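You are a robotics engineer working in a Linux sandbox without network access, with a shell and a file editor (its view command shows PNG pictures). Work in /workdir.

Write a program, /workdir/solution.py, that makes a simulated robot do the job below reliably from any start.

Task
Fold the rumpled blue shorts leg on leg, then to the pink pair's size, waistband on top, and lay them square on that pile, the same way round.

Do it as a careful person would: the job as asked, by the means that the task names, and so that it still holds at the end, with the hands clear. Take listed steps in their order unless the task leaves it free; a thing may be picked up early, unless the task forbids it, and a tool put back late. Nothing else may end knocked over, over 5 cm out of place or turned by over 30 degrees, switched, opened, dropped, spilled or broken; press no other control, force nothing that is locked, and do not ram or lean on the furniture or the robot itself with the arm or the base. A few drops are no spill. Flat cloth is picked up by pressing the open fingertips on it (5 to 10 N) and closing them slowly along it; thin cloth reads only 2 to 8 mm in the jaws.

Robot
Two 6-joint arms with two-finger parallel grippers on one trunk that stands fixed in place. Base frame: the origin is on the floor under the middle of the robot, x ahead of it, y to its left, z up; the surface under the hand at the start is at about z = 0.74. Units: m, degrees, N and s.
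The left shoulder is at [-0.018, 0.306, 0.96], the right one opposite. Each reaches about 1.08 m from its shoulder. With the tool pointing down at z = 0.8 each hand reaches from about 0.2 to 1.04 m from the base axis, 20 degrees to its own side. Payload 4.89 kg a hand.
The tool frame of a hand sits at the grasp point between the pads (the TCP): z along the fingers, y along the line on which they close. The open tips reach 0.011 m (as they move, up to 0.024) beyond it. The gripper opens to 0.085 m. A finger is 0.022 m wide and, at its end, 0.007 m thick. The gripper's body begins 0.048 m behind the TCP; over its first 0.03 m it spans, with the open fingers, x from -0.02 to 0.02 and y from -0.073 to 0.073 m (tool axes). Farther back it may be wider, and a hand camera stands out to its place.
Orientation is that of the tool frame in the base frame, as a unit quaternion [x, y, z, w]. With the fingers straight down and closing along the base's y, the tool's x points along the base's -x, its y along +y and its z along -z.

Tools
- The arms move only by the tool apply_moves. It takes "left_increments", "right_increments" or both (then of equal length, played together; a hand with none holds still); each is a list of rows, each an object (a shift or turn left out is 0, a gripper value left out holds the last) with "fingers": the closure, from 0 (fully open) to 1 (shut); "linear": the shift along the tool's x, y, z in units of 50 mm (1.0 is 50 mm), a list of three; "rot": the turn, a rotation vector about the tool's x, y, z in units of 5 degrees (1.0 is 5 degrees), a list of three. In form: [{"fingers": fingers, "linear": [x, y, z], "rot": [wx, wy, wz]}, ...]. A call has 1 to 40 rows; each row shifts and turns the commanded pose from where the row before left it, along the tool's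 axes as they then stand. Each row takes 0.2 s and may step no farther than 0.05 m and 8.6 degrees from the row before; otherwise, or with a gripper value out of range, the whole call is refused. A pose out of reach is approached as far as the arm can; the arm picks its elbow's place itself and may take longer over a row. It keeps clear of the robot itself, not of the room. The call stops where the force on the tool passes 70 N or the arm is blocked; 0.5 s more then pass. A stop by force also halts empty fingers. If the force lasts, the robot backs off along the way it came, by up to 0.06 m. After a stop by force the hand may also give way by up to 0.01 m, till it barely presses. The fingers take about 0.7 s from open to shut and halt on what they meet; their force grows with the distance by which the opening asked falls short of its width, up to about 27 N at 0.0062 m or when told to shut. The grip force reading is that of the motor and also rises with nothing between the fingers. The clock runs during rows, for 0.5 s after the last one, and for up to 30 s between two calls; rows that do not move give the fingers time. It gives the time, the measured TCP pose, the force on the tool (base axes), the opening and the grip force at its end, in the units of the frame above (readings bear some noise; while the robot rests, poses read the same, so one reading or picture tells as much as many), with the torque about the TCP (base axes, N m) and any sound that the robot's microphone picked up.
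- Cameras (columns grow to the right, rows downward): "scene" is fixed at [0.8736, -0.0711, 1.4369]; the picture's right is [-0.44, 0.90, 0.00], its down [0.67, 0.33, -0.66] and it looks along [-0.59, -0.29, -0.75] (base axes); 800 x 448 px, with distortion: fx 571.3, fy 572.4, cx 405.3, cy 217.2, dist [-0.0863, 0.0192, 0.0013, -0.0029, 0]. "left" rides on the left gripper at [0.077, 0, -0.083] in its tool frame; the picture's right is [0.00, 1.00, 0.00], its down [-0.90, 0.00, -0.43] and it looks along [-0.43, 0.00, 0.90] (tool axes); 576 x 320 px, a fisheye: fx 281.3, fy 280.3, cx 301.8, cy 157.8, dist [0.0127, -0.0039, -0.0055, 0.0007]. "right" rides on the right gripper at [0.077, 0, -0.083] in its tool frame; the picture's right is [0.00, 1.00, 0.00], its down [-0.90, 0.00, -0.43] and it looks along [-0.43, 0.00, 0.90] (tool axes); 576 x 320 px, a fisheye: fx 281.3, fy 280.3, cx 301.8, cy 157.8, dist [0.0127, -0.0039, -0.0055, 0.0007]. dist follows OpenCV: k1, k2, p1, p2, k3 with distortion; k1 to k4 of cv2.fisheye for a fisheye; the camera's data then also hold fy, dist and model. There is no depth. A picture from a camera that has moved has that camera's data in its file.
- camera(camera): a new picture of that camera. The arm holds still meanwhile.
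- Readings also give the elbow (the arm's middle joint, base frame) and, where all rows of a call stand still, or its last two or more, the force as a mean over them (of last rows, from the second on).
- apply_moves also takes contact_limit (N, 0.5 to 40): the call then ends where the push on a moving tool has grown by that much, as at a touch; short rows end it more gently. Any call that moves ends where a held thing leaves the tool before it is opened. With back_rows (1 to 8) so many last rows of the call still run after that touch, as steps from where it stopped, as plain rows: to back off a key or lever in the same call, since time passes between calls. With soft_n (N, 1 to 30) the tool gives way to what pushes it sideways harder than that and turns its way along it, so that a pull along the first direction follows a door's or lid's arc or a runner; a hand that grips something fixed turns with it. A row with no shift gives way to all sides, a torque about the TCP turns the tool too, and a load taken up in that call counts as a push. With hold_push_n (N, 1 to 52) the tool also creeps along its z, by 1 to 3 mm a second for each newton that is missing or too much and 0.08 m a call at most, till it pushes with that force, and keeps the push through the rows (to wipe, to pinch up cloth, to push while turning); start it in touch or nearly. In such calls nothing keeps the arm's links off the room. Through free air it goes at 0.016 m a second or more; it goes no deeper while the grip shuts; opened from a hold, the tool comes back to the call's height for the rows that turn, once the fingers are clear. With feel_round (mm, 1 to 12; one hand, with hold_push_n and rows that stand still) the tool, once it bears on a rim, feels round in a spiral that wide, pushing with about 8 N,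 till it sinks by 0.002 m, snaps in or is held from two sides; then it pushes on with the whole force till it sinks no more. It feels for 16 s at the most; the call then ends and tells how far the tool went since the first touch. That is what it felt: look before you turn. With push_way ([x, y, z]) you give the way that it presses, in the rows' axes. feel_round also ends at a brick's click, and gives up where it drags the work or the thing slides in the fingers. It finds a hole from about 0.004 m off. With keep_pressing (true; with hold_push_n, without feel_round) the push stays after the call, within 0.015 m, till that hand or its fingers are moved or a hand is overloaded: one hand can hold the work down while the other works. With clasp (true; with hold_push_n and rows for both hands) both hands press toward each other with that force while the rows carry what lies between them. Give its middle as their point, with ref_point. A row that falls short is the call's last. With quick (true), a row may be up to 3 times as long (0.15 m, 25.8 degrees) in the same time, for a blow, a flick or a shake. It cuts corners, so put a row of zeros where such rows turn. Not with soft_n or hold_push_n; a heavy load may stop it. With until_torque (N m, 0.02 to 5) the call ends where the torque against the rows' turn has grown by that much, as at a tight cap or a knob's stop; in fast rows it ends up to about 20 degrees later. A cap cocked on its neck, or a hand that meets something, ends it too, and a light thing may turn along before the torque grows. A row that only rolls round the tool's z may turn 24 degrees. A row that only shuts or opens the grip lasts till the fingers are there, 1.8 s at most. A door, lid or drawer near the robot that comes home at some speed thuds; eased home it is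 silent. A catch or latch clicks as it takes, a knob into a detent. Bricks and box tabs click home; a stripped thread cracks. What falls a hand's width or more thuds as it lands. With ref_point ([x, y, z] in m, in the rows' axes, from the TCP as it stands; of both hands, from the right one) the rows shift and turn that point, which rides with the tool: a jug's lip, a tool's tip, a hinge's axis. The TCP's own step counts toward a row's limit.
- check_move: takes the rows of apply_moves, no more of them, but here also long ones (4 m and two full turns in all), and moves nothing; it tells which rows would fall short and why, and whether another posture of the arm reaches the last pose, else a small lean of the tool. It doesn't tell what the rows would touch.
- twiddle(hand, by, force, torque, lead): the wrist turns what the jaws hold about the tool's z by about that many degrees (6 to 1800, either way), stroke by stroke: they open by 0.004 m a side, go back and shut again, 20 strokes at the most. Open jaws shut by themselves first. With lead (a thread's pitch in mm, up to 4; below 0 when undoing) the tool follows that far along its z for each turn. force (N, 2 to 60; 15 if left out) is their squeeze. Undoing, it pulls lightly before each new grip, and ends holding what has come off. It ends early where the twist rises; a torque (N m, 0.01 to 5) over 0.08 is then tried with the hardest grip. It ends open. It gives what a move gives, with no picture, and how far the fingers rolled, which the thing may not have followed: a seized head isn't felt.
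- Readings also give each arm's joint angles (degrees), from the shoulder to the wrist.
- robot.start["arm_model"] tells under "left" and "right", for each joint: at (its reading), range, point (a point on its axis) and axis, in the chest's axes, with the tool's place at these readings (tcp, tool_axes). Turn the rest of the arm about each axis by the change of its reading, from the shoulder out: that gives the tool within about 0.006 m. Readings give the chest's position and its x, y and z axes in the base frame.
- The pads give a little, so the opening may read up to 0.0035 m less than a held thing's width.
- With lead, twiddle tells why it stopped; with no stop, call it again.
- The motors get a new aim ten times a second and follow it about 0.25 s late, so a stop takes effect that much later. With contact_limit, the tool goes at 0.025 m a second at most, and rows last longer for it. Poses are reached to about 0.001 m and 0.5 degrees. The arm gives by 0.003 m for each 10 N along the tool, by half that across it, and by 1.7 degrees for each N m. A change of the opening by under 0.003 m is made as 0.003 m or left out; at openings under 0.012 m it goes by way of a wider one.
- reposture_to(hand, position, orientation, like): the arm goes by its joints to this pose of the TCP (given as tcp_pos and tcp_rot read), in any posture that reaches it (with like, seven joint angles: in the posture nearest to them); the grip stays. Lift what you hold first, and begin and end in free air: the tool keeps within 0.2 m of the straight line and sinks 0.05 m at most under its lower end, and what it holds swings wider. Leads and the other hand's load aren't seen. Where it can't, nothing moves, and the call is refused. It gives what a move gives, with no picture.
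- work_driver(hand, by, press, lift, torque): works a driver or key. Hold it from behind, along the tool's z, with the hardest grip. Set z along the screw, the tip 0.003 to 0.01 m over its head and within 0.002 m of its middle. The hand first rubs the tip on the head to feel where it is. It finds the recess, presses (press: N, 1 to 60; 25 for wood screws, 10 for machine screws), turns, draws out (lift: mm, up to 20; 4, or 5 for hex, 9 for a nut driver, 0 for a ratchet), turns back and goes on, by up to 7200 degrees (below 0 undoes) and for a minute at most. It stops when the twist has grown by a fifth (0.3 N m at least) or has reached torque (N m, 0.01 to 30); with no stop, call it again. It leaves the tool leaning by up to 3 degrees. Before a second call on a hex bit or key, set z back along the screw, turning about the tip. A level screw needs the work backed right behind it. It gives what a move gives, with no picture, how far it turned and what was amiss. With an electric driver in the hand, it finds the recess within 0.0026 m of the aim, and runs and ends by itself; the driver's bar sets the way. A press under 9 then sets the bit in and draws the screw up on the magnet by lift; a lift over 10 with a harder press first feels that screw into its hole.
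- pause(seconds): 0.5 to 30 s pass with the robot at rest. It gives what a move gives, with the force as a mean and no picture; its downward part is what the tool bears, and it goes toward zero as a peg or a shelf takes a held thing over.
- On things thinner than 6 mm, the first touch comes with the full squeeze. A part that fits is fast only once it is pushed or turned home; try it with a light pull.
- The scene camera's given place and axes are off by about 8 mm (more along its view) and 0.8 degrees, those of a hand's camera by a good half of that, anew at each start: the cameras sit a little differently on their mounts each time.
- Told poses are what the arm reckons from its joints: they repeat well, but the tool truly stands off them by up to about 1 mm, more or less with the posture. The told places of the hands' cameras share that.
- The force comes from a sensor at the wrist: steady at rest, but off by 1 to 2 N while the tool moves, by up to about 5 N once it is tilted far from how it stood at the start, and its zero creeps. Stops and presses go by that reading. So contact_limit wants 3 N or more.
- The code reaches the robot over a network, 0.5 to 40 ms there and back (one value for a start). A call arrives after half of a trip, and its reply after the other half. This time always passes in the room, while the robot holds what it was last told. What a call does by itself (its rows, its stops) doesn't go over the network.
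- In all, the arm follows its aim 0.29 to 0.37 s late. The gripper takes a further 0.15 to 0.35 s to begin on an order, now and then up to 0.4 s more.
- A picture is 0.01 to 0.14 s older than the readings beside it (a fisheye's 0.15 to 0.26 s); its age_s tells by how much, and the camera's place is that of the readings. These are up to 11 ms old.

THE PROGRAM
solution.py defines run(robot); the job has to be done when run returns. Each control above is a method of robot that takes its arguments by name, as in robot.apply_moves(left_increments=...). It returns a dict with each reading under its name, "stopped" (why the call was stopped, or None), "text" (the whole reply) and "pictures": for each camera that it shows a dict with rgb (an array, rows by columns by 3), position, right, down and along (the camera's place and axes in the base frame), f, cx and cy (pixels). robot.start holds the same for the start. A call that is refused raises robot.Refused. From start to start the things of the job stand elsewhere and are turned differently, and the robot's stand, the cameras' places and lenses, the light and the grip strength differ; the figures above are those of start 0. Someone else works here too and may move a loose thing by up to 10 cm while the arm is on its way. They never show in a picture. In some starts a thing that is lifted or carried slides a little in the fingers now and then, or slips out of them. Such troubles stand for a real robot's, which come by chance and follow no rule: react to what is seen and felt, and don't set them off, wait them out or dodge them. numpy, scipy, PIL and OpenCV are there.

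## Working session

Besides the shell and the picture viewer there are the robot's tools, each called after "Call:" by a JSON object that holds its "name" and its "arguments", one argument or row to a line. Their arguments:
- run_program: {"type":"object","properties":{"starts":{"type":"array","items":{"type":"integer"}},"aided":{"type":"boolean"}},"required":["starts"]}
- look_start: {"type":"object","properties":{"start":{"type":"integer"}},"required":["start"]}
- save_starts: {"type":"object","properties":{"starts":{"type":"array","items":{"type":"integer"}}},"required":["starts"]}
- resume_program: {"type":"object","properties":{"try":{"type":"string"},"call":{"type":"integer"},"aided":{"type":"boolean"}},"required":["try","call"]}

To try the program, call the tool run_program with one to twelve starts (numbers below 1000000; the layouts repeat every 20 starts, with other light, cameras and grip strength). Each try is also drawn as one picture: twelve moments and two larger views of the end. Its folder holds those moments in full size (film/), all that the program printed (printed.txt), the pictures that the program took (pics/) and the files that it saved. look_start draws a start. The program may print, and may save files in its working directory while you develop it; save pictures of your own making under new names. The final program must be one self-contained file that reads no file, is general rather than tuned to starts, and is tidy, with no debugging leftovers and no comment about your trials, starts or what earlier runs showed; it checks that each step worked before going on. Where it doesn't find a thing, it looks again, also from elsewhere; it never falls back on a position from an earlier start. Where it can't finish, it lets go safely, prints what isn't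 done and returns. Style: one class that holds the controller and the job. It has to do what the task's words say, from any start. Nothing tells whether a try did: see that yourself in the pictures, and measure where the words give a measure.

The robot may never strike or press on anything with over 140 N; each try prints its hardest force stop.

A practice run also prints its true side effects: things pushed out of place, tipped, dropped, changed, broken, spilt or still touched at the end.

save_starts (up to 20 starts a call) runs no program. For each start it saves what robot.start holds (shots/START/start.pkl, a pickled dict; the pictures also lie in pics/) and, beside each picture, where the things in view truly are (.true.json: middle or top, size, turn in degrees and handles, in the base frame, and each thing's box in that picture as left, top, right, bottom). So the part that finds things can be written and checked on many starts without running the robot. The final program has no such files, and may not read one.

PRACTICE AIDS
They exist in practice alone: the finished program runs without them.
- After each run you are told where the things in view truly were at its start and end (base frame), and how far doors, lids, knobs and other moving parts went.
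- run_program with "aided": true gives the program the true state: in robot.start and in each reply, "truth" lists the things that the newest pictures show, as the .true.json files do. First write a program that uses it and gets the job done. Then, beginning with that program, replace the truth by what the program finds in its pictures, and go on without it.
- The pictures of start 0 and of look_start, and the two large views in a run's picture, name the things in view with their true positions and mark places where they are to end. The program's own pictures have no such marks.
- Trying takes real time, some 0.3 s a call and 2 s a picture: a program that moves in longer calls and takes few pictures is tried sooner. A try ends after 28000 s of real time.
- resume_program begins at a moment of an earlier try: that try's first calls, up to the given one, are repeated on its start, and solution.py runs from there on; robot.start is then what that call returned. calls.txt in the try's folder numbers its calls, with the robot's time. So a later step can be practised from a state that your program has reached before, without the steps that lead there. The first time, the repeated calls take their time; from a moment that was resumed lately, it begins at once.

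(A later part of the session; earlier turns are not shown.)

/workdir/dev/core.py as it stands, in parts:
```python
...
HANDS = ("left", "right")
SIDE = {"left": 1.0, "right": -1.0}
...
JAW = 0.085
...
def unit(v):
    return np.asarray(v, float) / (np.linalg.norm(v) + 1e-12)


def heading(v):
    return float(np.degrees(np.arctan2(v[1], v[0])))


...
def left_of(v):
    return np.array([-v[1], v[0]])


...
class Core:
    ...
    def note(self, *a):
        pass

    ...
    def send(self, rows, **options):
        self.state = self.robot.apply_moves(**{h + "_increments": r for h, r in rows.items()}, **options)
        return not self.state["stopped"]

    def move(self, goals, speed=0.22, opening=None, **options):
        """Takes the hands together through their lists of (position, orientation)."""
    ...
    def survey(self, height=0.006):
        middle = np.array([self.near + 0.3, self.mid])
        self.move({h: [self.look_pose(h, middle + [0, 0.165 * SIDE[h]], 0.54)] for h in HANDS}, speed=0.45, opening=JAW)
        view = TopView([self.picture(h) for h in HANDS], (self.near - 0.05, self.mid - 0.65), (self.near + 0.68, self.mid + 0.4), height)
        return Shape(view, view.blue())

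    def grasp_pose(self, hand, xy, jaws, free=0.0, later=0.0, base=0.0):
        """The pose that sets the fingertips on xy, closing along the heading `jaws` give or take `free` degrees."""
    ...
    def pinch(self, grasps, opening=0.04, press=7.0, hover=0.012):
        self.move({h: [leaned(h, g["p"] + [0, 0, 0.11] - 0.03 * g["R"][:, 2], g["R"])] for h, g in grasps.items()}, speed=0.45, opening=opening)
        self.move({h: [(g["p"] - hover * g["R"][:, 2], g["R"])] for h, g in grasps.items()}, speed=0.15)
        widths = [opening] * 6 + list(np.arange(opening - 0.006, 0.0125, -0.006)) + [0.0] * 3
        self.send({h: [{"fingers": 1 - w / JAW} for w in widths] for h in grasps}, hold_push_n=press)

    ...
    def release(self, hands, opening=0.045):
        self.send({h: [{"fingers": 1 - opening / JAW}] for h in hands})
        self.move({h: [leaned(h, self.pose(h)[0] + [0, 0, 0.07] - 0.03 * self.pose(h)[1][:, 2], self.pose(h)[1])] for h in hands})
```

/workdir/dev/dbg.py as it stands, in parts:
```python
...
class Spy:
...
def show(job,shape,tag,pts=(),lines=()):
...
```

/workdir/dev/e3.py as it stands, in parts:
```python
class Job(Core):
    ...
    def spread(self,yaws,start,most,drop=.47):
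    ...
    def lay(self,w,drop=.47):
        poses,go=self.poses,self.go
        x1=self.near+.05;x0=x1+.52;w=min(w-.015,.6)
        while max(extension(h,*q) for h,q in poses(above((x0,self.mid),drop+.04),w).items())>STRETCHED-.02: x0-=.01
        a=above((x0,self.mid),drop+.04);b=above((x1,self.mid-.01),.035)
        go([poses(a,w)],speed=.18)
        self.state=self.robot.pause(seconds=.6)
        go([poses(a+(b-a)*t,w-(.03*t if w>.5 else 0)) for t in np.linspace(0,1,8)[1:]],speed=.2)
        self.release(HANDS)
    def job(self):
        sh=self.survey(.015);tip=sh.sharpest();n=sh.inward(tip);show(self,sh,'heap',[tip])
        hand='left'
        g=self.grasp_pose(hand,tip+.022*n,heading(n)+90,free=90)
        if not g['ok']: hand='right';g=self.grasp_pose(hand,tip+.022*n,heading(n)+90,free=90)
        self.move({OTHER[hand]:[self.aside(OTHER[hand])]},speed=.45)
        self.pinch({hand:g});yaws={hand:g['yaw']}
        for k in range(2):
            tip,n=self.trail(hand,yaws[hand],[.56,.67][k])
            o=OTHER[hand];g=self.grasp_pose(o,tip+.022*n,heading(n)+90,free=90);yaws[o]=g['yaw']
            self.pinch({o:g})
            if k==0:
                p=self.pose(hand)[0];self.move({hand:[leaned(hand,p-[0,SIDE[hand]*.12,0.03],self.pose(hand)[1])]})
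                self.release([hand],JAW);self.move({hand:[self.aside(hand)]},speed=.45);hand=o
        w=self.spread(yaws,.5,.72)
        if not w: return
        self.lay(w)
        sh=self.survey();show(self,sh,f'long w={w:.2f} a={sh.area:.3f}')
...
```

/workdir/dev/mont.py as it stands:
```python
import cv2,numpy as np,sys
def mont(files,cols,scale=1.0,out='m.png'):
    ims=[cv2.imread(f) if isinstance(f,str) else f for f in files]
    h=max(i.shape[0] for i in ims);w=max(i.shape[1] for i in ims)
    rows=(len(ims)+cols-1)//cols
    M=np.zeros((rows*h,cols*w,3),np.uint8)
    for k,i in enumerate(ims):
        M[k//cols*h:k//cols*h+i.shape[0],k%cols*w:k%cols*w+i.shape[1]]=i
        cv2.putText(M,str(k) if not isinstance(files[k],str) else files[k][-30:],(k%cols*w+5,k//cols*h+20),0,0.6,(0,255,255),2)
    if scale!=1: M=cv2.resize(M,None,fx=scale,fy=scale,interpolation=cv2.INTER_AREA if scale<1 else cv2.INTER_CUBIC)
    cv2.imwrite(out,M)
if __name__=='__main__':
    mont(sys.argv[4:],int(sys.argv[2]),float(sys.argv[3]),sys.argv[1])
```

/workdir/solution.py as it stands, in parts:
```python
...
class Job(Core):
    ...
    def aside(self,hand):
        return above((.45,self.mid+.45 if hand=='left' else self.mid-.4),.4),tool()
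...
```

View /workdir/dev/m1.png

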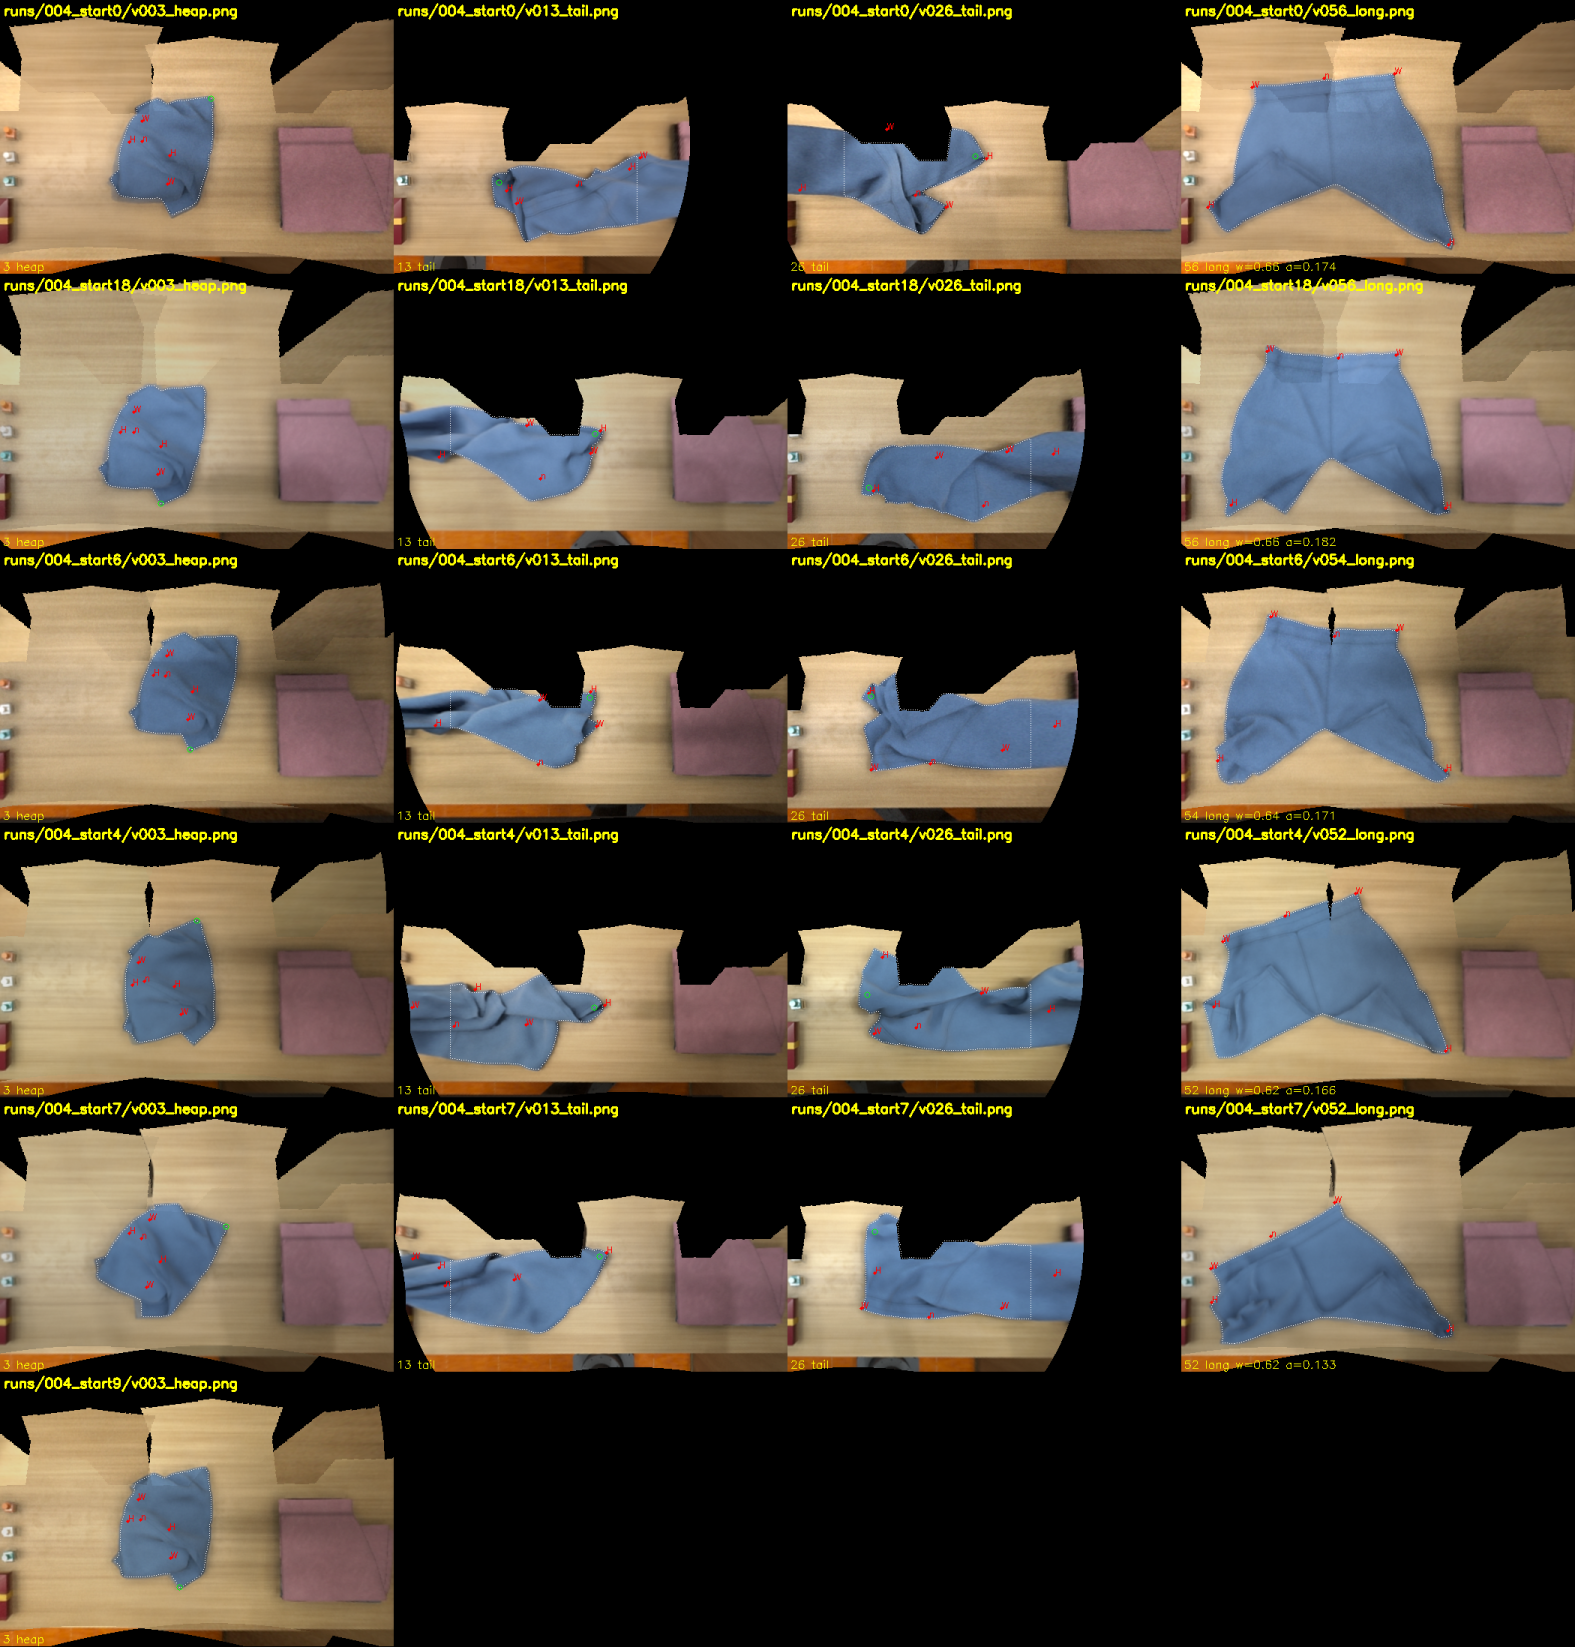

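```bash
cd /workdir
python3 - <<'E'
s=open('dev/e3.py').read()
s=s[:s.index('    def job(self)')]
s=s.replace("x1=self.near+.05;","x1=max(self.near+.05,.34);")
open('dev/j1.py','w').write(s)
E
cat > dev/e4.py <<'E'
    def job(self):
        sh=self.survey()
        W=[np.array(p[:2]) for p in self.robot.truth['own_corners'][2:]]
        W=[sh.outline[np.argmin(np.linalg.norm(sh.outline-w,axis=1))] for w in W]
        W.sort(key=lambda p:-p[1]);e=unit(W[0]-W[1]);n=left_of(e)*np.sign(left_of(e)@(sh.centre-W[0]))
        gs={h:self.grasp_pose(h,w-SIDE[h]*e*.02+n*.018,heading(e),free=30) for h,w in zip(HANDS,W)}
        self.pinch(gs,opening=.035)
        self.send({h:[{'fingers':1.}] for h in HANDS})
        for h in HANDS: self.robot.camera(camera=h)
        w=self.spread({h:g['yaw'] for h,g in gs.items()},.30,.40)
        self.lay(w)
        sh=self.survey();show(self,sh,f'flat w={w:.2f} a={sh.area:.3f}')
PILE={(0.8736,-0.0711):(.522,-.766),(0.9984,0.2357):(.722,-.466),(0.0342,1.0954):(.422,-.366)}
def run(robot):
    robot=Spy(robot);j=Job(robot)
    j.state=robot.pause(seconds=.5)
    px,py=PILE[tuple(robot.camera(camera='scene')['pictures']['scene']['position'][:2].tolist())]
    j.near,j.mid=px-.21,py+.50
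    j.job()
E
cat dev/core.py dev/dbg.py dev/j1.py dev/e4.py > solution.py
```

```text
(no output)
```

Call:
{"name": "resume_program", "arguments": {
  "try": "004_start0",
  "call": 56,
  "aided": true
}}

```text
start 0: the program crashed; ended at 122 s after 18 calls; force stops 0; side effects: sleep shorts is still touched; picture: runs/005_start0/film.png
truly, at the start (base frame, m): blue shorts middle [0.58, -0.301, 0.762], its own corners (two of the hem, then the upper outer ends) [[0.577, -0.32, 0.741], [0.613, -0.212, 0.741], [0.501, -0.314, 0.778], [0.668, -0.246, 0.741]], the middle of its top edge [0.614, -0.246, 0.741], 28% lying open; white miniature middle [0.569, 0.107, 0.768], turned -84.0 degrees; teal miniature middle [0.505, 0.107, 0.768], turned -86.0 degrees; orange miniature middle [0.633, 0.107, 0.768], turned -95.0 degrees; folded pink shorts middle [0.522, -0.766, 0.764], turned -89.0 degrees; red miniature middle [0.569, 0.171, 0.768], turned -89.0 degrees; purple miniature middle [0.505, 0.171, 0.768], turned -91.0 degrees; folded grey shorts middle [0.504, -0.781, 0.748], turned -91.0 degrees; blue miniature middle [0.633, 0.171, 0.768], turned -87.0 degrees; ribboned lid middle [0.402, 0.17, 0.769], turned 0.0 degrees; pink miniature middle [0.569, 0.235, 0.768], turned -94.0 degrees; yellow miniature middle [0.505, 0.235, 0.768], turned -96.0 degrees; green miniature middle [0.633, 0.235, 0.768], turned -92.0 degrees
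truly, at the end (base frame, m): blue shorts middle [0.566, -0.44, 0.951], its own corners (two of the hem, then the upper outer ends) [[0.624, -0.512, 0.818], [0.556, -0.384, 0.741], [0.664, -0.468, 0.914], [0.594, -0.454, 1.25]], the middle of its top edge [0.621, -0.453, 1.103], 11% lying open
Traceback (most recent call last):
  File "solution.py", line 361, in run
    j.job()
    ~~~~~^^
  File "solution.py", line 353, in job
    self.lay(w)
    ~~~~~~~~^^^
  File "solution.py", line 335, in lay
    poses,go=self.poses,self.go
             ^^^^^^^^^^
AttributeError: 'Job' object has no attribute 'poses'. Did you mean: 'pose'?
```

Call:
{"name": "resume_program", "arguments": {
  "try": "004_start18",
  "call": 56,
  "aided": true
}}

```text
start 18: the program ran to its end; ended at 142 s after 24 calls; force stops 0; side effects: none; picture: runs/006_start18/film.png
truly, at the start (base frame, m): blue shorts middle [0.738, 0.023, 0.762], its own corners (two of the hem, then the upper outer ends) [[0.735, 0.004, 0.741], [0.773, 0.111, 0.741], [0.659, 0.011, 0.778], [0.827, 0.077, 0.741]], the middle of its top edge [0.773, 0.077, 0.741], 28% lying open; folded pink shorts middle [0.722, -0.466, 0.764], turned -89.0 degrees; folded grey shorts middle [0.704, -0.481, 0.748], turned -91.0 degrees; ribboned lid middle [0.602, 0.47, 0.769], turned 0.0 degrees; teal miniature middle [0.705, 0.407, 0.768], turned -86.0 degrees
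truly, at the end (base frame, m): blue shorts middle [0.712, 0.021, 0.747], its own corners (two of the hem, then the upper outer ends) [[0.897, 0.279, 0.742], [0.945, -0.24, 0.742], [0.588, -0.144, 0.748], [0.576, 0.183, 0.746]], the middle of its top edge [0.599, 0.017, 0.744], 79% lying open
```

```bash
cd /workdir; ls runs; for d in runs/005* runs/006*; do grep -h "hold_push\|stretch\|reach\|stopped" $d/log.txt | cut -c1-250; grep -A1 hold_push $d/log.txt | tail -1; tail -2 $d/log.txt; done; python3 dev/mont.py dev/m1.png 2 1.5 runs/00[56]*/v*.png
```

```text
002_start9
003_start0
003_start18
003_start6
003_start9
004_start0
004_start18
004_start4
004_start6
004_start7
004_start9
005_start0
006_start18
[8 t=110.9 r=42] left=12 right=12 hold_push_n=7.0 | l [0.744, -0.091, 0.767] F[-0.5, -4.8, 8.1] w6.5 g6 | r [0.772, -0.412, 0.767] F[-1.7, 5.6, 6.3] w8.3 g26
  # stretch 0.32 1.15
[16 t=119.8 r=73] left=1 right=1 | l [0.582, -0.096, 1.28] F[-0.1, -0.7, 0.0] w0.0 g21 | r [0.582, -0.436, 1.279] F[-0.2, -1.0, -1.8] w3.2 g11 stopped in row 1 (left hand): the held thing left the tool; the commanded pose is now the measured one
  # stretch 0.34 0.02
    T [[0.34, -0.582, 0.756], [0.442, 0.062, 0.768], [0.76, -0.069, 0.742], [0.791, -0.429, 0.743]] [0.781, -0.25, 0.744] 0.73 top 0.778 
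[18] camera camera=scene
    T [[0.625, -0.512, 0.818], [0.556, -0.384, 0.741], [0.665, -0.467, 0.914], [0.594, -0.454, 1.25]] [0.622, -0.453, 1.103] 0.1 top 1.267 
[8 t=118.2 r=52] left=12 right=12 hold_push_n=7.0 | l [0.968, 0.185, 0.768] F[0.5, -1.8, 6.9] w7.1 g8 | r [0.957, -0.122, 0.769] F[-0.3, 2.8, 6.8] w6.8 g14
  # stretch 0.32 7.29
    T [[0.578, 0.299, 0.742], [0.572, -0.27, 0.767], [0.976, -0.141, 0.741], [0.981, 0.192, 0.741]] [0.973, 0.017, 0.741] 0.75 top 0.776 
[24] camera camera=right
    T [[0.897, 0.279, 0.742], [0.945, -0.24, 0.742], [0.588, -0.144, 0.748], [0.576, 0.183, 0.746]] [0.599, 0.017, 0.744] 0.79 top 0.774 
```

View /workdir/dev/m1.png

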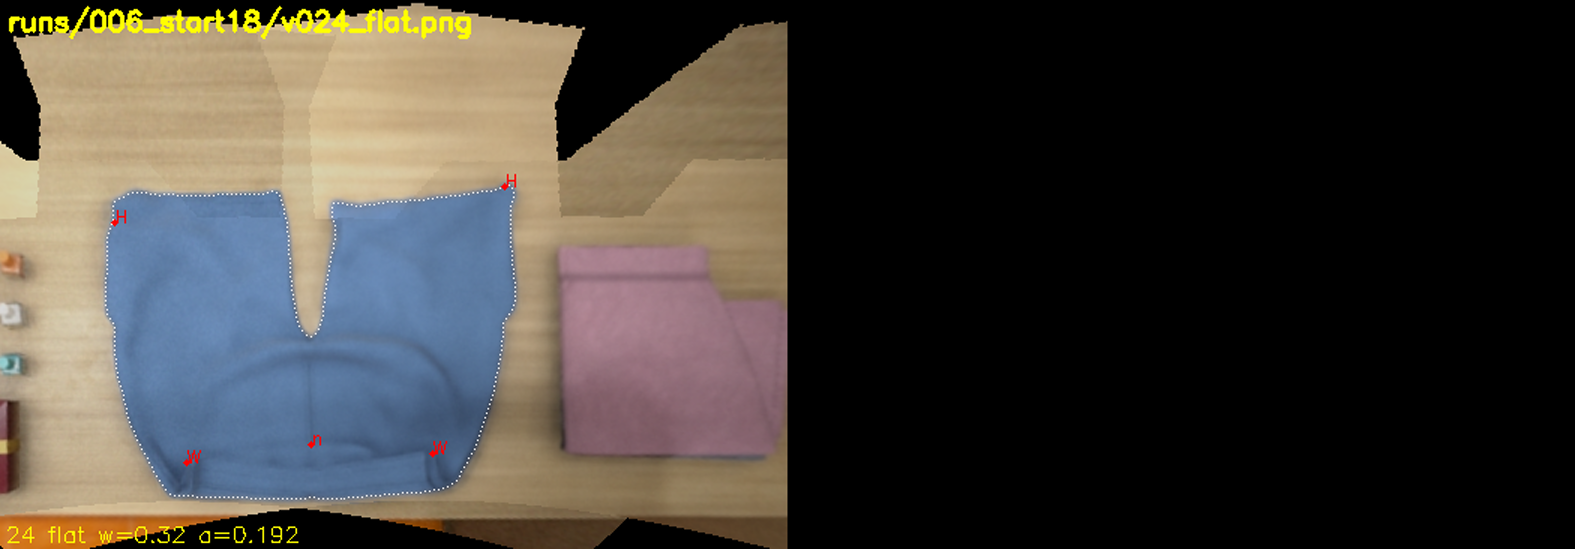

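```bash
cd /workdir; grep -v "^    T" runs/005*/log.txt | sed -n 7,17p | cut -c1-200;  grep -v "^    T" runs/006*/log.txt | sed -n 8,20p | cut -c1-200
cat > dev/e5.py <<'E'
    def job(self):
        sh=self.survey()
        W=[np.array(p[:2]) for p in self.robot.truth['own_corners'][2:]]
        W.sort(key=lambda p:-p[1]);e=unit(W[0]-W[1]);n=left_of(e)*np.sign(left_of(e)@(sh.centre-W[0]))
        h='right'
        def F(ws,**k): self.send({h:[{'fingers':1-w/JAW} for w in ws]},**k)
        for k,xy in enumerate([W[1]+e*.025+n*.018,W[1]+e*.025+n*.018,W[1]+e*.19+n*.018,W[1]+e*.12+n*.018]):
            g=self.grasp_pose(h,xy,heading(e));op=.04
            self.move({h:[(g['p']+[0,0,.08],g['R'])],'left':[self.aside('left')]},speed=.45,opening=op)
            self.move({h:[(g['p']+[0,0,.006],g['R'])]})
            F([op]*3,hold_push_n=7)
            self.note('variant',k)
            if k==0: F([0],hold_push_n=7);F([0,0],hold_push_n=7)
            if k==1: F([.03,.02,0],hold_push_n=7);F([0,0])
            if k==2: F([.03,.02,0]);F([0,0])
            if k==3: F([.034,.028,.022,.016],hold_push_n=7);F([0]);F([0,0])
            self.robot.camera(camera=h)
            self.move({h:[(g['p']+[0,0,.06],g['R'])]});self.robot.camera(camera=h)
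            F([0,0])
            self.move({h:[(g['p']+[0,0,.005],g['R'])]});self.release([h]);self.robot.camera(camera=h)
E
sed -n '/^PILE/,$p' dev/e4.py > dev/resume_tail.py
cat dev/core.py dev/dbg.py dev/j1.py dev/e5.py dev/resume_tail.py > solution.py
```

```text
[7 t=102.3 r=6] left=5 right=5 | l [0.743, -0.088, 0.776] F[0.5, 0.0, -0.1] w34.9 g0 | r [0.771, -0.415, 0.776] F[-0.2, 0.0, 0.1] w35.6 g0
[8 t=110.9 r=42] left=12 right=12 hold_push_n=7.0 | l [0.744, -0.091, 0.767] F[-0.5, -4.8, 8.1] w6.5 g6 | r [0.772, -0.412, 0.767] F[-1.7, 5.6, 6.3] w8.3 g26
[9 t=111.7 r=46] left=1 right=1 | l [0.744, -0.091, 0.767] F[-0.7, -4.5, 7.9] w6.5 g6 | r [0.772, -0.412, 0.767] F[-1.5, 5.6, 6.5] w8.3 g25
[10] camera camera=left
[11] camera camera=right
[12 t=115.6 r=61] left=16 right=16 | l [0.584, -0.117, 1.275] F[0.2, -1.0, -1.9] w5.0 g3 | r [0.582, -0.414, 1.276] F[0.3, -0.2, -1.9] w3.2 g12
[13 t=116.8 r=63] left=3 right=3 | l [0.584, -0.117, 1.276] F[0.1, -1.0, -1.6] w5.0 g3 | r [0.581, -0.414, 1.276] F[-0.2, -0.3, -1.1] w3.2 g12
[14 t=117.7 r=66] left=1 right=1 | l [0.582, -0.106, 1.28] F[0.0, -2.0, -1.6] w5.0 g3 | r [0.582, -0.426, 1.28] F[0.3, 0.9, -1.3] w3.2 g11
[15 t=118.7 r=69] left=2 right=2 | l [0.582, -0.106, 1.28] F[0.2, -1.8, -1.7] w5.0 g3 | r [0.582, -0.426, 1.28] F[0.2, 1.1, -1.7] w3.2 g11
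  # stretch 0.32 1.15
[16 t=119.8 r=73] left=1 right=1 | l [0.582, -0.096, 1.28] F[-0.1, -0.7, 0.0] w0.0 g21 | r [0.582, -0.436, 1.279] F[-0.2, -1.0, -1.8] w3.2 g11 stopped in row 1 (left hand): the held thing left the too
[8 t=118.2 r=52] left=12 right=12 hold_push_n=7.0 | l [0.968, 0.185, 0.768] F[0.5, -1.8, 6.9] w7.1 g8 | r [0.957, -0.122, 0.769] F[-0.3, 2.8, 6.8] w6.8 g14
[9 t=119.1 r=55] left=1 right=1 | l [0.968, 0.185, 0.768] F[0.6, -1.7, 7.0] w7.1 g8 | r [0.957, -0.122, 0.769] F[0.0, 2.5, 6.4] w6.8 g14
[10] camera camera=left
[11] camera camera=right
[12 t=123.2 r=70] left=16 right=16 | l [0.782, 0.185, 1.276] F[0.7, -0.5, -1.7] w4.1 g43 | r [0.784, -0.117, 1.276] F[-1.3, 0.7, -1.3] w3.1 g43
[13 t=124.5 r=74] left=3 right=3 | l [0.783, 0.185, 1.276] F[0.4, -0.5, -1.7] w4.1 g43 | r [0.785, -0.117, 1.276] F[-1.2, 0.7, -1.4] w3.1 g43
[14 t=125.4 r=77] left=1 right=1 | l [0.781, 0.19, 1.28] F[0.5, -7.7, -2.2] w4.4 g43 | r [0.781, -0.124, 1.28] F[-0.9, 8.0, -1.1] w3.7 g43
[15 t=126.5 r=81] left=2 right=2 | l [0.781, 0.19, 1.281] F[0.5, -7.9, -2.6] w4.4 g43 | r [0.781, -0.124, 1.28] F[-0.8, 8.2, -1.3] w3.7 g43
  # stretch 0.32 7.29
[16] camera camera=scene
[17 t=129.6 r=92] left=7 right=7 | l [1.023, 0.19, 1.249] F[1.4, -0.6, -1.2] w4.1 g43 | r [1.022, -0.121, 1.253] F[-3.4, 0.3, -1.2] w3.1 g43
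[18 t=130.7 r=95] seconds=0.6 | l [1.023, 0.19, 1.249] F[1.6, -0.5, -1.5] w4.1 g43 | r [1.022, -0.122, 1.253] F[-3.4, -0.2, -1.2] w3.1 g43
[19 t=136.0 r=114] left=23 right=23 | l [0.562, 0.174, 0.776] F[0.9, -3.7, 2.6] w4.1 g43 | r [0.561, -0.129, 0.776] F[0.7, 3.4, 1.7] w3.1 g42
```

Call:
{"name": "resume_program", "arguments": {
  "try": "004_start0",
  "call": 56,
  "aided": true
}}

```text
start 0: the program ran to its end; ended at 164 s after 58 calls; force stops 0; side effects: none; picture: runs/007_start0/film.png
truly, at the start (base frame, m): blue shorts middle [0.58, -0.301, 0.762], its own corners (two of the hem, then the upper outer ends) [[0.577, -0.32, 0.741], [0.613, -0.212, 0.741], [0.501, -0.314, 0.778], [0.668, -0.246, 0.741]], the middle of its top edge [0.614, -0.246, 0.741], 28% lying open; white miniature middle [0.569, 0.107, 0.768], turned -84.0 degrees; teal miniature middle [0.505, 0.107, 0.768], turned -86.0 degrees; orange miniature middle [0.633, 0.107, 0.768], turned -95.0 degrees; folded pink shorts middle [0.522, -0.766, 0.764], turned -89.0 degrees; red miniature middle [0.569, 0.171, 0.768], turned -89.0 degrees; purple miniature middle [0.505, 0.171, 0.768], turned -91.0 degrees; folded grey shorts middle [0.504, -0.781, 0.748], turned -91.0 degrees; blue miniature middle [0.633, 0.171, 0.768], turned -87.0 degrees; ribboned lid middle [0.402, 0.17, 0.769], turned 0.0 degrees; pink miniature middle [0.569, 0.235, 0.768], turned -94.0 degrees; yellow miniature middle [0.505, 0.235, 0.768], turned -96.0 degrees; green miniature middle [0.633, 0.235, 0.768], turned -92.0 degrees
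truly, at the end (base frame, m): blue shorts middle [0.593, -0.279, 0.747], its own corners (two of the hem, then the upper outer ends) [[0.378, -0.604, 0.755], [0.497, 0.047, 0.768], [0.797, -0.105, 0.751], [0.81, -0.416, 0.746]], the middle of its top edge [0.801, -0.276, 0.745], 69% lying open; ribboned lid middle [0.402, 0.17, 0.769], turned 0.0 degrees; purple miniature middle [0.505, 0.171, 0.768], turned -91.0 degrees; yellow miniature middle [0.505, 0.235, 0.768], turned -96.0 degrees; teal miniature middle [0.505, 0.107, 0.768], turned -86.0 degrees; red miniature middle [0.569, 0.171, 0.768], turned -89.0 degrees; pink miniature middle [0.569, 0.235, 0.768], turned -94.0 degrees; white miniature middle [0.569, 0.107, 0.768], turned -84.0 degrees; blue miniature middle [0.633, 0.171, 0.768], turned -87.0 degrees; green miniature middle [0.633, 0.235, 0.768], turned -92.0 degrees; orange miniature middle [0.633, 0.107, 0.768], turned -95.0 degrees
```

```bash
cd /workdir; grep -v "^    T\|camera\|quick" runs/007*/log.txt | cut -c1-150; python3 - <<'E'
import glob,cv2,sys
sys.path.insert(0,'dev')
from mont import mont
fs=sorted(glob.glob('runs/007*/pics/*right.png'))[-12:]
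mont([cv2.imread(f)[90:300,170:430] for f in fs],6,1.1,'dev/m1.png')
E
```

```text
[1 t=98.1 r=0] seconds=0.5 | l [0.534, -0.102, 1.186] F[0.2, 0.6, -0.1] w85.3 g0 | r [0.629, -0.434, 1.176] F[0.2, 0.0, -0.6] w85.3 g0
[7 t=103.4 r=6] right=2 | r [0.774, -0.412, 0.772] F[-0.4, 0.3, 0.1] w40.3 g0
[8 t=104.7 r=10] right=3 hold_push_n=7 | r [0.774, -0.412, 0.765] F[-1.3, -0.1, 4.7] w40.7 g0
  # variant 0
[9 t=110.3 r=28] right=1 hold_push_n=7 | r [0.774, -0.413, 0.768] F[0.4, 0.0, 7.8] w6.1 g11
[10 t=111.3 r=31] right=2 hold_push_n=7 | r [0.774, -0.413, 0.768] F[0.4, -0.9, 7.4] w6.1 g11
[12 t=113.0 r=37] right=2 | r [0.774, -0.412, 0.822] F[-0.4, 0.1, -0.5] w5.0 g27
[14 t=114.0 r=41] right=2 | r [0.774, -0.412, 0.822] F[-0.2, 0.1, -0.5] w5.0 g27
[15 t=115.1 r=44] right=2 | r [0.774, -0.413, 0.772] F[0.3, 0.0, 0.8] w5.0 g27
[16 t=116.5 r=48] right=1 | r [0.774, -0.413, 0.772] F[0.5, 0.3, 0.1] w45.4 g0
[17 t=117.7 r=51] right=3 | r [0.774, -0.413, 0.871] F[0.0, -0.1, -0.3] w45.4 g0
[20 t=121.1 r=54] right=2 | r [0.774, -0.413, 0.772] F[-0.2, -0.1, 0.3] w40.3 g0
[21 t=122.3 r=58] right=3 hold_push_n=7 | r [0.774, -0.413, 0.766] F[-0.9, 0.2, 3.8] w40.3 g0
  # variant 1
[22 t=124.7 r=66] right=3 hold_push_n=7 | r [0.774, -0.414, 0.768] F[1.4, -1.6, 8.1] w7.6 g16
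[23 t=125.8 r=71] right=2 | r [0.774, -0.414, 0.768] F[1.4, -1.4, 8.2] w7.6 g16
[25 t=126.8 r=75] right=2 | r [0.774, -0.413, 0.823] F[-0.1, 0.3, -1.8] w6.8 g14
[27 t=127.9 r=79] right=2 | r [0.773, -0.412, 0.823] F[0.1, 0.2, -1.3] w6.8 g14
[28 t=128.9 r=87] right=2 | r [0.774, -0.413, 0.771] F[0.1, 0.0, 1.0] w6.8 g14
[29 t=130.4 r=96] right=1 | r [0.774, -0.413, 0.771] F[0.0, 0.3, 0.2] w44.6 g0
[30 t=131.6 r=101] right=3 | r [0.773, -0.413, 0.872] F[0.4, -0.2, -0.6] w44.6 g0
[33 t=134.3 r=107] right=2 | r [0.758, -0.248, 0.772] F[0.1, 0.1, 0.2] w39.6 g0
[34 t=135.5 r=112] right=3 hold_push_n=7 | r [0.758, -0.248, 0.766] F[-0.7, -0.1, 5.2] w40.0 g0
  # variant 2
[35 t=137.9 r=123] right=3 | r [0.759, -0.249, 0.768] F[0.0, 0.1, 9.9] w7.2 g18
[36 t=139.0 r=127] right=2 | r [0.758, -0.249, 0.768] F[-0.2, -0.1, 10.0] w7.2 g18
[38 t=140.6 r=134] right=2 | r [0.758, -0.248, 0.821] F[-0.3, -0.3, -0.6] w5.0 g27
[40 t=141.7 r=138] right=2 | r [0.758, -0.248, 0.821] F[-0.5, -0.2, -0.7] w5.0 g27
[41 t=142.7 r=141] right=2 | r [0.758, -0.248, 0.772] F[0.0, -0.3, 3.0] w5.0 g26
[42 t=144.2 r=145] right=1 | r [0.759, -0.248, 0.771] F[-0.1, 0.2, -0.4] w45.4 g0
[43 t=145.4 r=146] right=3 | r [0.759, -0.249, 0.871] F[0.2, 0.3, -0.6] w45.4 g0
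[46 t=147.9 r=149] right=2 | r [0.764, -0.318, 0.772] F[0.1, -0.1, 0.1] w40.0 g0
[47 t=149.1 r=152] right=3 hold_push_n=7 | r [0.765, -0.318, 0.765] F[-0.5, -0.3, 6.9] w40.3 g1
  # variant 3
[48 t=151.5 r=160] right=4 hold_push_n=7 | r [0.766, -0.318, 0.767] F[-0.3, 0.7, 7.9] w14.8 g2
[49 t=157.2 r=177] right=1 | r [0.766, -0.318, 0.768] F[-0.1, -1.3, 8.6] w8.6 g8
[50 t=158.2 r=181] right=2 | r [0.766, -0.318, 0.768] F[-0.1, -1.1, 8.5] w8.6 g7
[52 t=159.3 r=185] right=2 | r [0.764, -0.318, 0.822] F[0.3, -0.1, -1.2] w7.6 g4
[54 t=160.3 r=188] right=2 | r [0.764, -0.318, 0.822] F[0.0, 0.0, -0.7] w7.6 g5
[55 t=161.3 r=191] right=2 | r [0.765, -0.319, 0.772] F[0.4, 0.0, 1.3] w7.6 g4
[56 t=162.6 r=194] right=1 | r [0.765, -0.319, 0.771] F[0.2, 0.2, -0.3] w45.7 g0
[57 t=163.8 r=195] right=3 | r [0.765, -0.319, 0.872] F[-0.5, 0.2, -0.6] w45.7 g0
```

View /workdir/dev/m1.png

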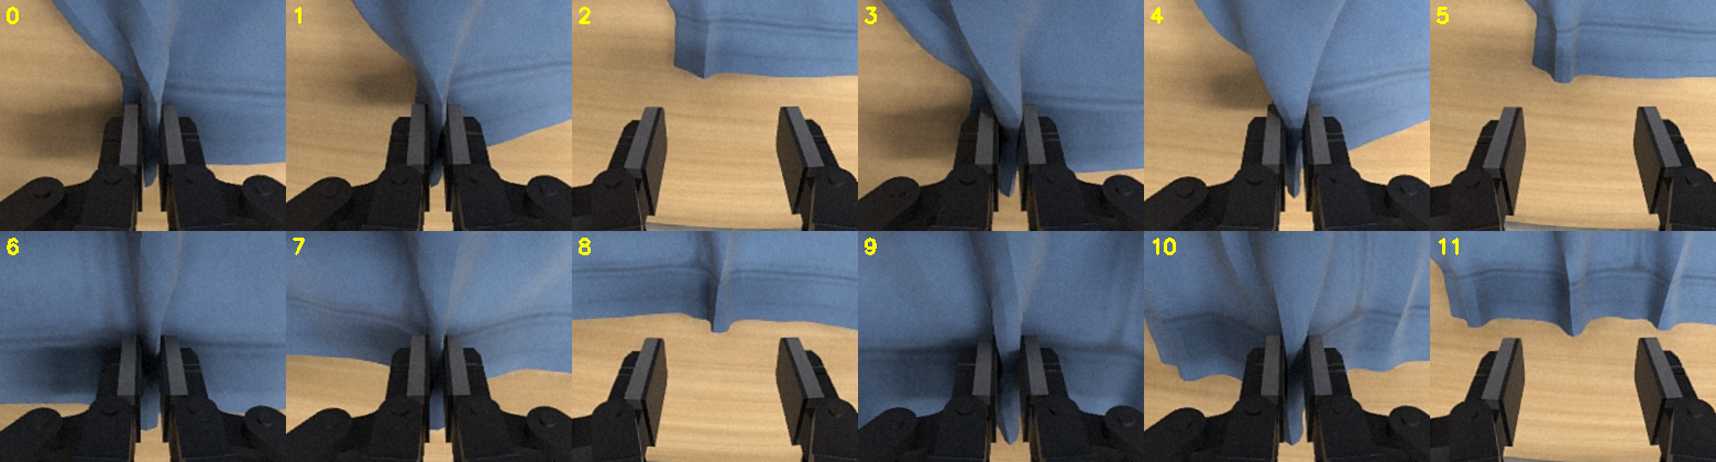

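```bash
cd /workdir
cat > dev/e5.py <<'E'
    def job(self):
        self.robot.camera(camera='right')
        W=[np.array(p[:2]) for p in self.robot.truth['own_corners'][2:]]
        W.sort(key=lambda p:-p[1]);e=unit(W[0]-W[1]);n=left_of(e)
        h='right'
        def F(ws,**k): self.send({h:[{'fingers':1-w/JAW} for w in ws]},**k)
        for k in range(4):
            W=[np.array(p[:2]) for p in self.robot.truth['own_corners'][2:]];W.sort(key=lambda p:-p[1])
            xy=[W[1]+e*.025+n*.018,W[1]+e*.12+n*.018,W[1]+e*.05+n*.008,W[1]+e*.008+n*.018][k]
            g=self.grasp_pose(h,xy,heading(e)+(90 if k==2 else 0));op=.04
            self.move({h:[(g['p']+[0,0,.08],g['R'])],'left':[self.aside('left')]},speed=.45,opening=op)
            self.move({h:[(g['p']+[0,0,.004],g['R'])]})
            F([op]*3,hold_push_n=6)
            self.note('variant',k)
            if k==0: F([.03,.02,.0032]);F([0])
            if k==1: F([.034,.028,.022,.016,0]);F([.0032]);F([0])
            if k>=2: F([.03,.02,0]);F([.0032,0])
            self.robot.camera(camera=h)
            self.move({h:[(g['p']+[*(n*.03),.05],g['R'])]});self.robot.camera(camera=h)
            self.move({h:[(g['p']+[0,0,.004],g['R'])]})
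            if k<2: F([0,0,.015,.025,.035,.045,.06],hold_push_n=[2,4][k]);self.release([h],.06)
            else: self.release([h])
            self.robot.camera(camera=h)
E
cat dev/core.py dev/dbg.py dev/j1.py dev/e5.py dev/resume_tail.py > solution.py
```

```text
(no output)
```

Call:
{"name": "resume_program", "arguments": {
  "try": "004_start0",
  "call": 56,
  "aided": true
}}

```text
start 0: the program ran to its end; ended at 162 s after 54 calls; force stops 0; side effects: none; picture: runs/008_start0/film.png
truly, at the start (base frame, m): blue shorts middle [0.58, -0.301, 0.762], its own corners (two of the hem, then the upper outer ends) [[0.577, -0.32, 0.741], [0.613, -0.212, 0.741], [0.501, -0.314, 0.778], [0.668, -0.246, 0.741]], the middle of its top edge [0.614, -0.246, 0.741], 28% lying open; white miniature middle [0.569, 0.107, 0.768], turned -84.0 degrees; teal miniature middle [0.505, 0.107, 0.768], turned -86.0 degrees; orange miniature middle [0.633, 0.107, 0.768], turned -95.0 degrees; folded pink shorts middle [0.522, -0.766, 0.764], turned -89.0 degrees; red miniature middle [0.569, 0.171, 0.768], turned -89.0 degrees; purple miniature middle [0.505, 0.171, 0.768], turned -91.0 degrees; folded grey shorts middle [0.504, -0.781, 0.748], turned -91.0 degrees; blue miniature middle [0.633, 0.171, 0.768], turned -87.0 degrees; ribboned lid middle [0.402, 0.17, 0.769], turned 0.0 degrees; pink miniature middle [0.569, 0.235, 0.768], turned -94.0 degrees; yellow miniature middle [0.505, 0.235, 0.768], turned -96.0 degrees; green miniature middle [0.633, 0.235, 0.768], turned -92.0 degrees
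truly, at the end (base frame, m): blue shorts middle [0.582, -0.277, 0.746], its own corners (two of the hem, then the upper outer ends) [[0.349, -0.589, 0.756], [0.469, 0.053, 0.768], [0.783, -0.082, 0.751], [0.807, -0.443, 0.752]], the middle of its top edge [0.794, -0.273, 0.748], 73% lying open; ribboned lid middle [0.402, 0.17, 0.769], turned 0.0 degrees; purple miniature middle [0.505, 0.171, 0.768], turned -91.0 degrees; yellow miniature middle [0.505, 0.235, 0.768], turned -96.0 degrees; teal miniature middle [0.505, 0.107, 0.768], turned -86.0 degrees; red miniature middle [0.569, 0.171, 0.768], turned -89.0 degrees; pink miniature middle [0.569, 0.235, 0.768], turned -94.0 degrees; white miniature middle [0.569, 0.107, 0.768], turned -84.0 degrees; blue miniature middle [0.633, 0.171, 0.768], turned -87.0 degrees; green miniature middle [0.633, 0.235, 0.768], turned -92.0 degrees; orange miniature middle [0.633, 0.107, 0.768], turned -95.0 degrees; folded pink shorts middle [0.522, -0.766, 0.764], turned -89.0 degrees; folded grey shorts middle [0.504, -0.781, 0.748], turned -91.0 degrees
```

```bash
cd /workdir; grep -v "^    T\|camera\|quick" runs/008*/log.txt | cut -c1-150; python3 - <<'E'
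import glob,cv2,sys
sys.path.insert(0,'dev')
from mont import mont
fs=sorted(glob.glob('runs/008*/pics/*right.png'))[-12:]
mont([cv2.imread(f)[90:300,170:430] for f in fs],6,1.1,'dev/m1.png')
E
```

```text
[1 t=98.1 r=1] seconds=0.5 | l [0.534, -0.102, 1.186] F[0.2, 0.6, -0.1] w85.3 g0 | r [0.629, -0.434, 1.176] F[0.2, 0.0, -0.6] w85.3 g0
[5 t=101.7 r=5] right=2 | r [0.775, -0.413, 0.77] F[0.1, -0.5, 0.2] w40.7 g0
[6 t=102.9 r=10] right=3 hold_push_n=6 | r [0.775, -0.413, 0.765] F[-1.1, -0.7, 4.8] w40.7 g1
  # variant 0
[7 t=106.0 r=23] right=3 | r [0.774, -0.412, 0.767] F[-0.9, 1.0, 10.1] w6.5 g15
[8 t=107.4 r=29] right=1 | r [0.774, -0.412, 0.767] F[-0.7, 1.4, 8.2] w6.1 g27
[10 t=108.6 r=35] right=2 | r [0.744, -0.417, 0.812] F[-0.6, 0.6, 0.2] w6.1 g27
[12 t=109.7 r=39] right=2 | r [0.774, -0.413, 0.77] F[-1.0, -0.1, 0.4] w6.1 g26
[13 t=113.1 r=50] right=7 hold_push_n=2 | r [0.774, -0.413, 0.765] F[-0.3, -0.3, 0.2] w59.8 g0
[14 t=113.9 r=53] right=1 | r [0.774, -0.413, 0.765] F[-0.2, -0.1, 0.1] w59.8 g0
[15 t=115.1 r=56] right=3 | r [0.774, -0.413, 0.864] F[0.2, 0.1, -0.6] w59.8 g0
[18 t=117.8 r=59] right=2 | r [0.764, -0.324, 0.77] F[0.3, -0.3, 0.6] w39.6 g0
[19 t=119.1 r=63] right=3 hold_push_n=6 | r [0.765, -0.324, 0.765] F[-1.5, -0.8, 5.8] w40.0 g0
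  # variant 1
[20 t=122.0 r=74] right=5 | r [0.765, -0.324, 0.768] F[-2.2, -0.2, 10.6] w5.0 g27
[21 t=124.4 r=80] right=1 | r [0.765, -0.324, 0.769] F[0.0, -0.4, 0.9] w6.1 g10
[22 t=125.6 r=84] right=1 | r [0.765, -0.324, 0.768] F[0.1, -0.3, 1.3] w5.0 g27
[24 t=126.7 r=89] right=2 | r [0.734, -0.326, 0.81] F[0.4, -0.1, -0.9] w5.0 g27
[26 t=127.7 r=94] right=2 | r [0.765, -0.323, 0.771] F[0.1, -0.6, 0.4] w5.0 g27
[27 t=131.0 r=103] right=7 hold_push_n=4 | r [0.765, -0.324, 0.763] F[0.2, 0.0, 0.5] w60.1 g0
[28 t=131.8 r=105] right=1 | r [0.765, -0.324, 0.763] F[0.0, -0.3, 0.6] w60.1 g0
[29 t=133.0 r=107] right=3 | r [0.764, -0.324, 0.862] F[0.2, -0.3, -0.5] w60.1 g0
[32 t=135.9 r=110] right=2 | r [0.785, -0.393, 0.77] F[0.4, -0.6, 0.6] w40.0 g0
[33 t=137.2 r=114] right=3 hold_push_n=6 | r [0.785, -0.393, 0.765] F[0.0, 0.1, 5.9] w40.3 g2
  # variant 2
[34 t=140.8 r=126] right=3 | r [0.785, -0.393, 0.767] F[0.5, -0.7, 7.9] w3.6 g27
[35 t=143.2 r=135] right=2 | r [0.785, -0.393, 0.768] F[0.0, -0.4, 0.6] w2.9 g26
[37 t=144.3 r=140] right=2 | r [0.754, -0.394, 0.81] F[0.2, -0.4, -0.3] w2.9 g27
[39 t=145.3 r=144] right=2 | r [0.784, -0.392, 0.771] F[-0.4, 0.4, 0.2] w2.9 g27
[40 t=146.8 r=147] right=1 | r [0.784, -0.392, 0.77] F[0.1, 0.0, 0.3] w44.6 g0
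[41 t=148.0 r=148] right=3 | r [0.784, -0.392, 0.87] F[0.4, -0.3, -0.4] w44.6 g0
[44 t=150.9 r=153] right=2 | r [0.793, -0.436, 0.771] F[-0.3, 0.5, 0.6] w39.6 g0
[45 t=152.1 r=156] right=3 hold_push_n=6 | r [0.793, -0.437, 0.765] F[1.0, 0.4, 4.8] w40.0 g0
  # variant 3
[46 t=154.6 r=165] right=3 | r [0.794, -0.436, 0.767] F[0.5, 0.5, 7.7] w4.0 g27
[47 t=156.7 r=171] right=2 | r [0.793, -0.436, 0.768] F[0.0, -0.6, 1.0] w4.0 g26
[49 t=157.8 r=175] right=2 | r [0.762, -0.44, 0.81] F[0.3, -0.2, -0.8] w4.0 g27
[51 t=158.8 r=179] right=2 | r [0.792, -0.436, 0.771] F[-0.8, 0.0, 0.6] w4.0 g27
[52 t=160.4 r=183] right=1 | r [0.792, -0.436, 0.771] F[0.3, 0.1, 0.2] w44.6 g0
[53 t=161.7 r=185] right=3 | r [0.791, -0.437, 0.87] F[0.7, -0.2, -0.4] w44.6 g0
```

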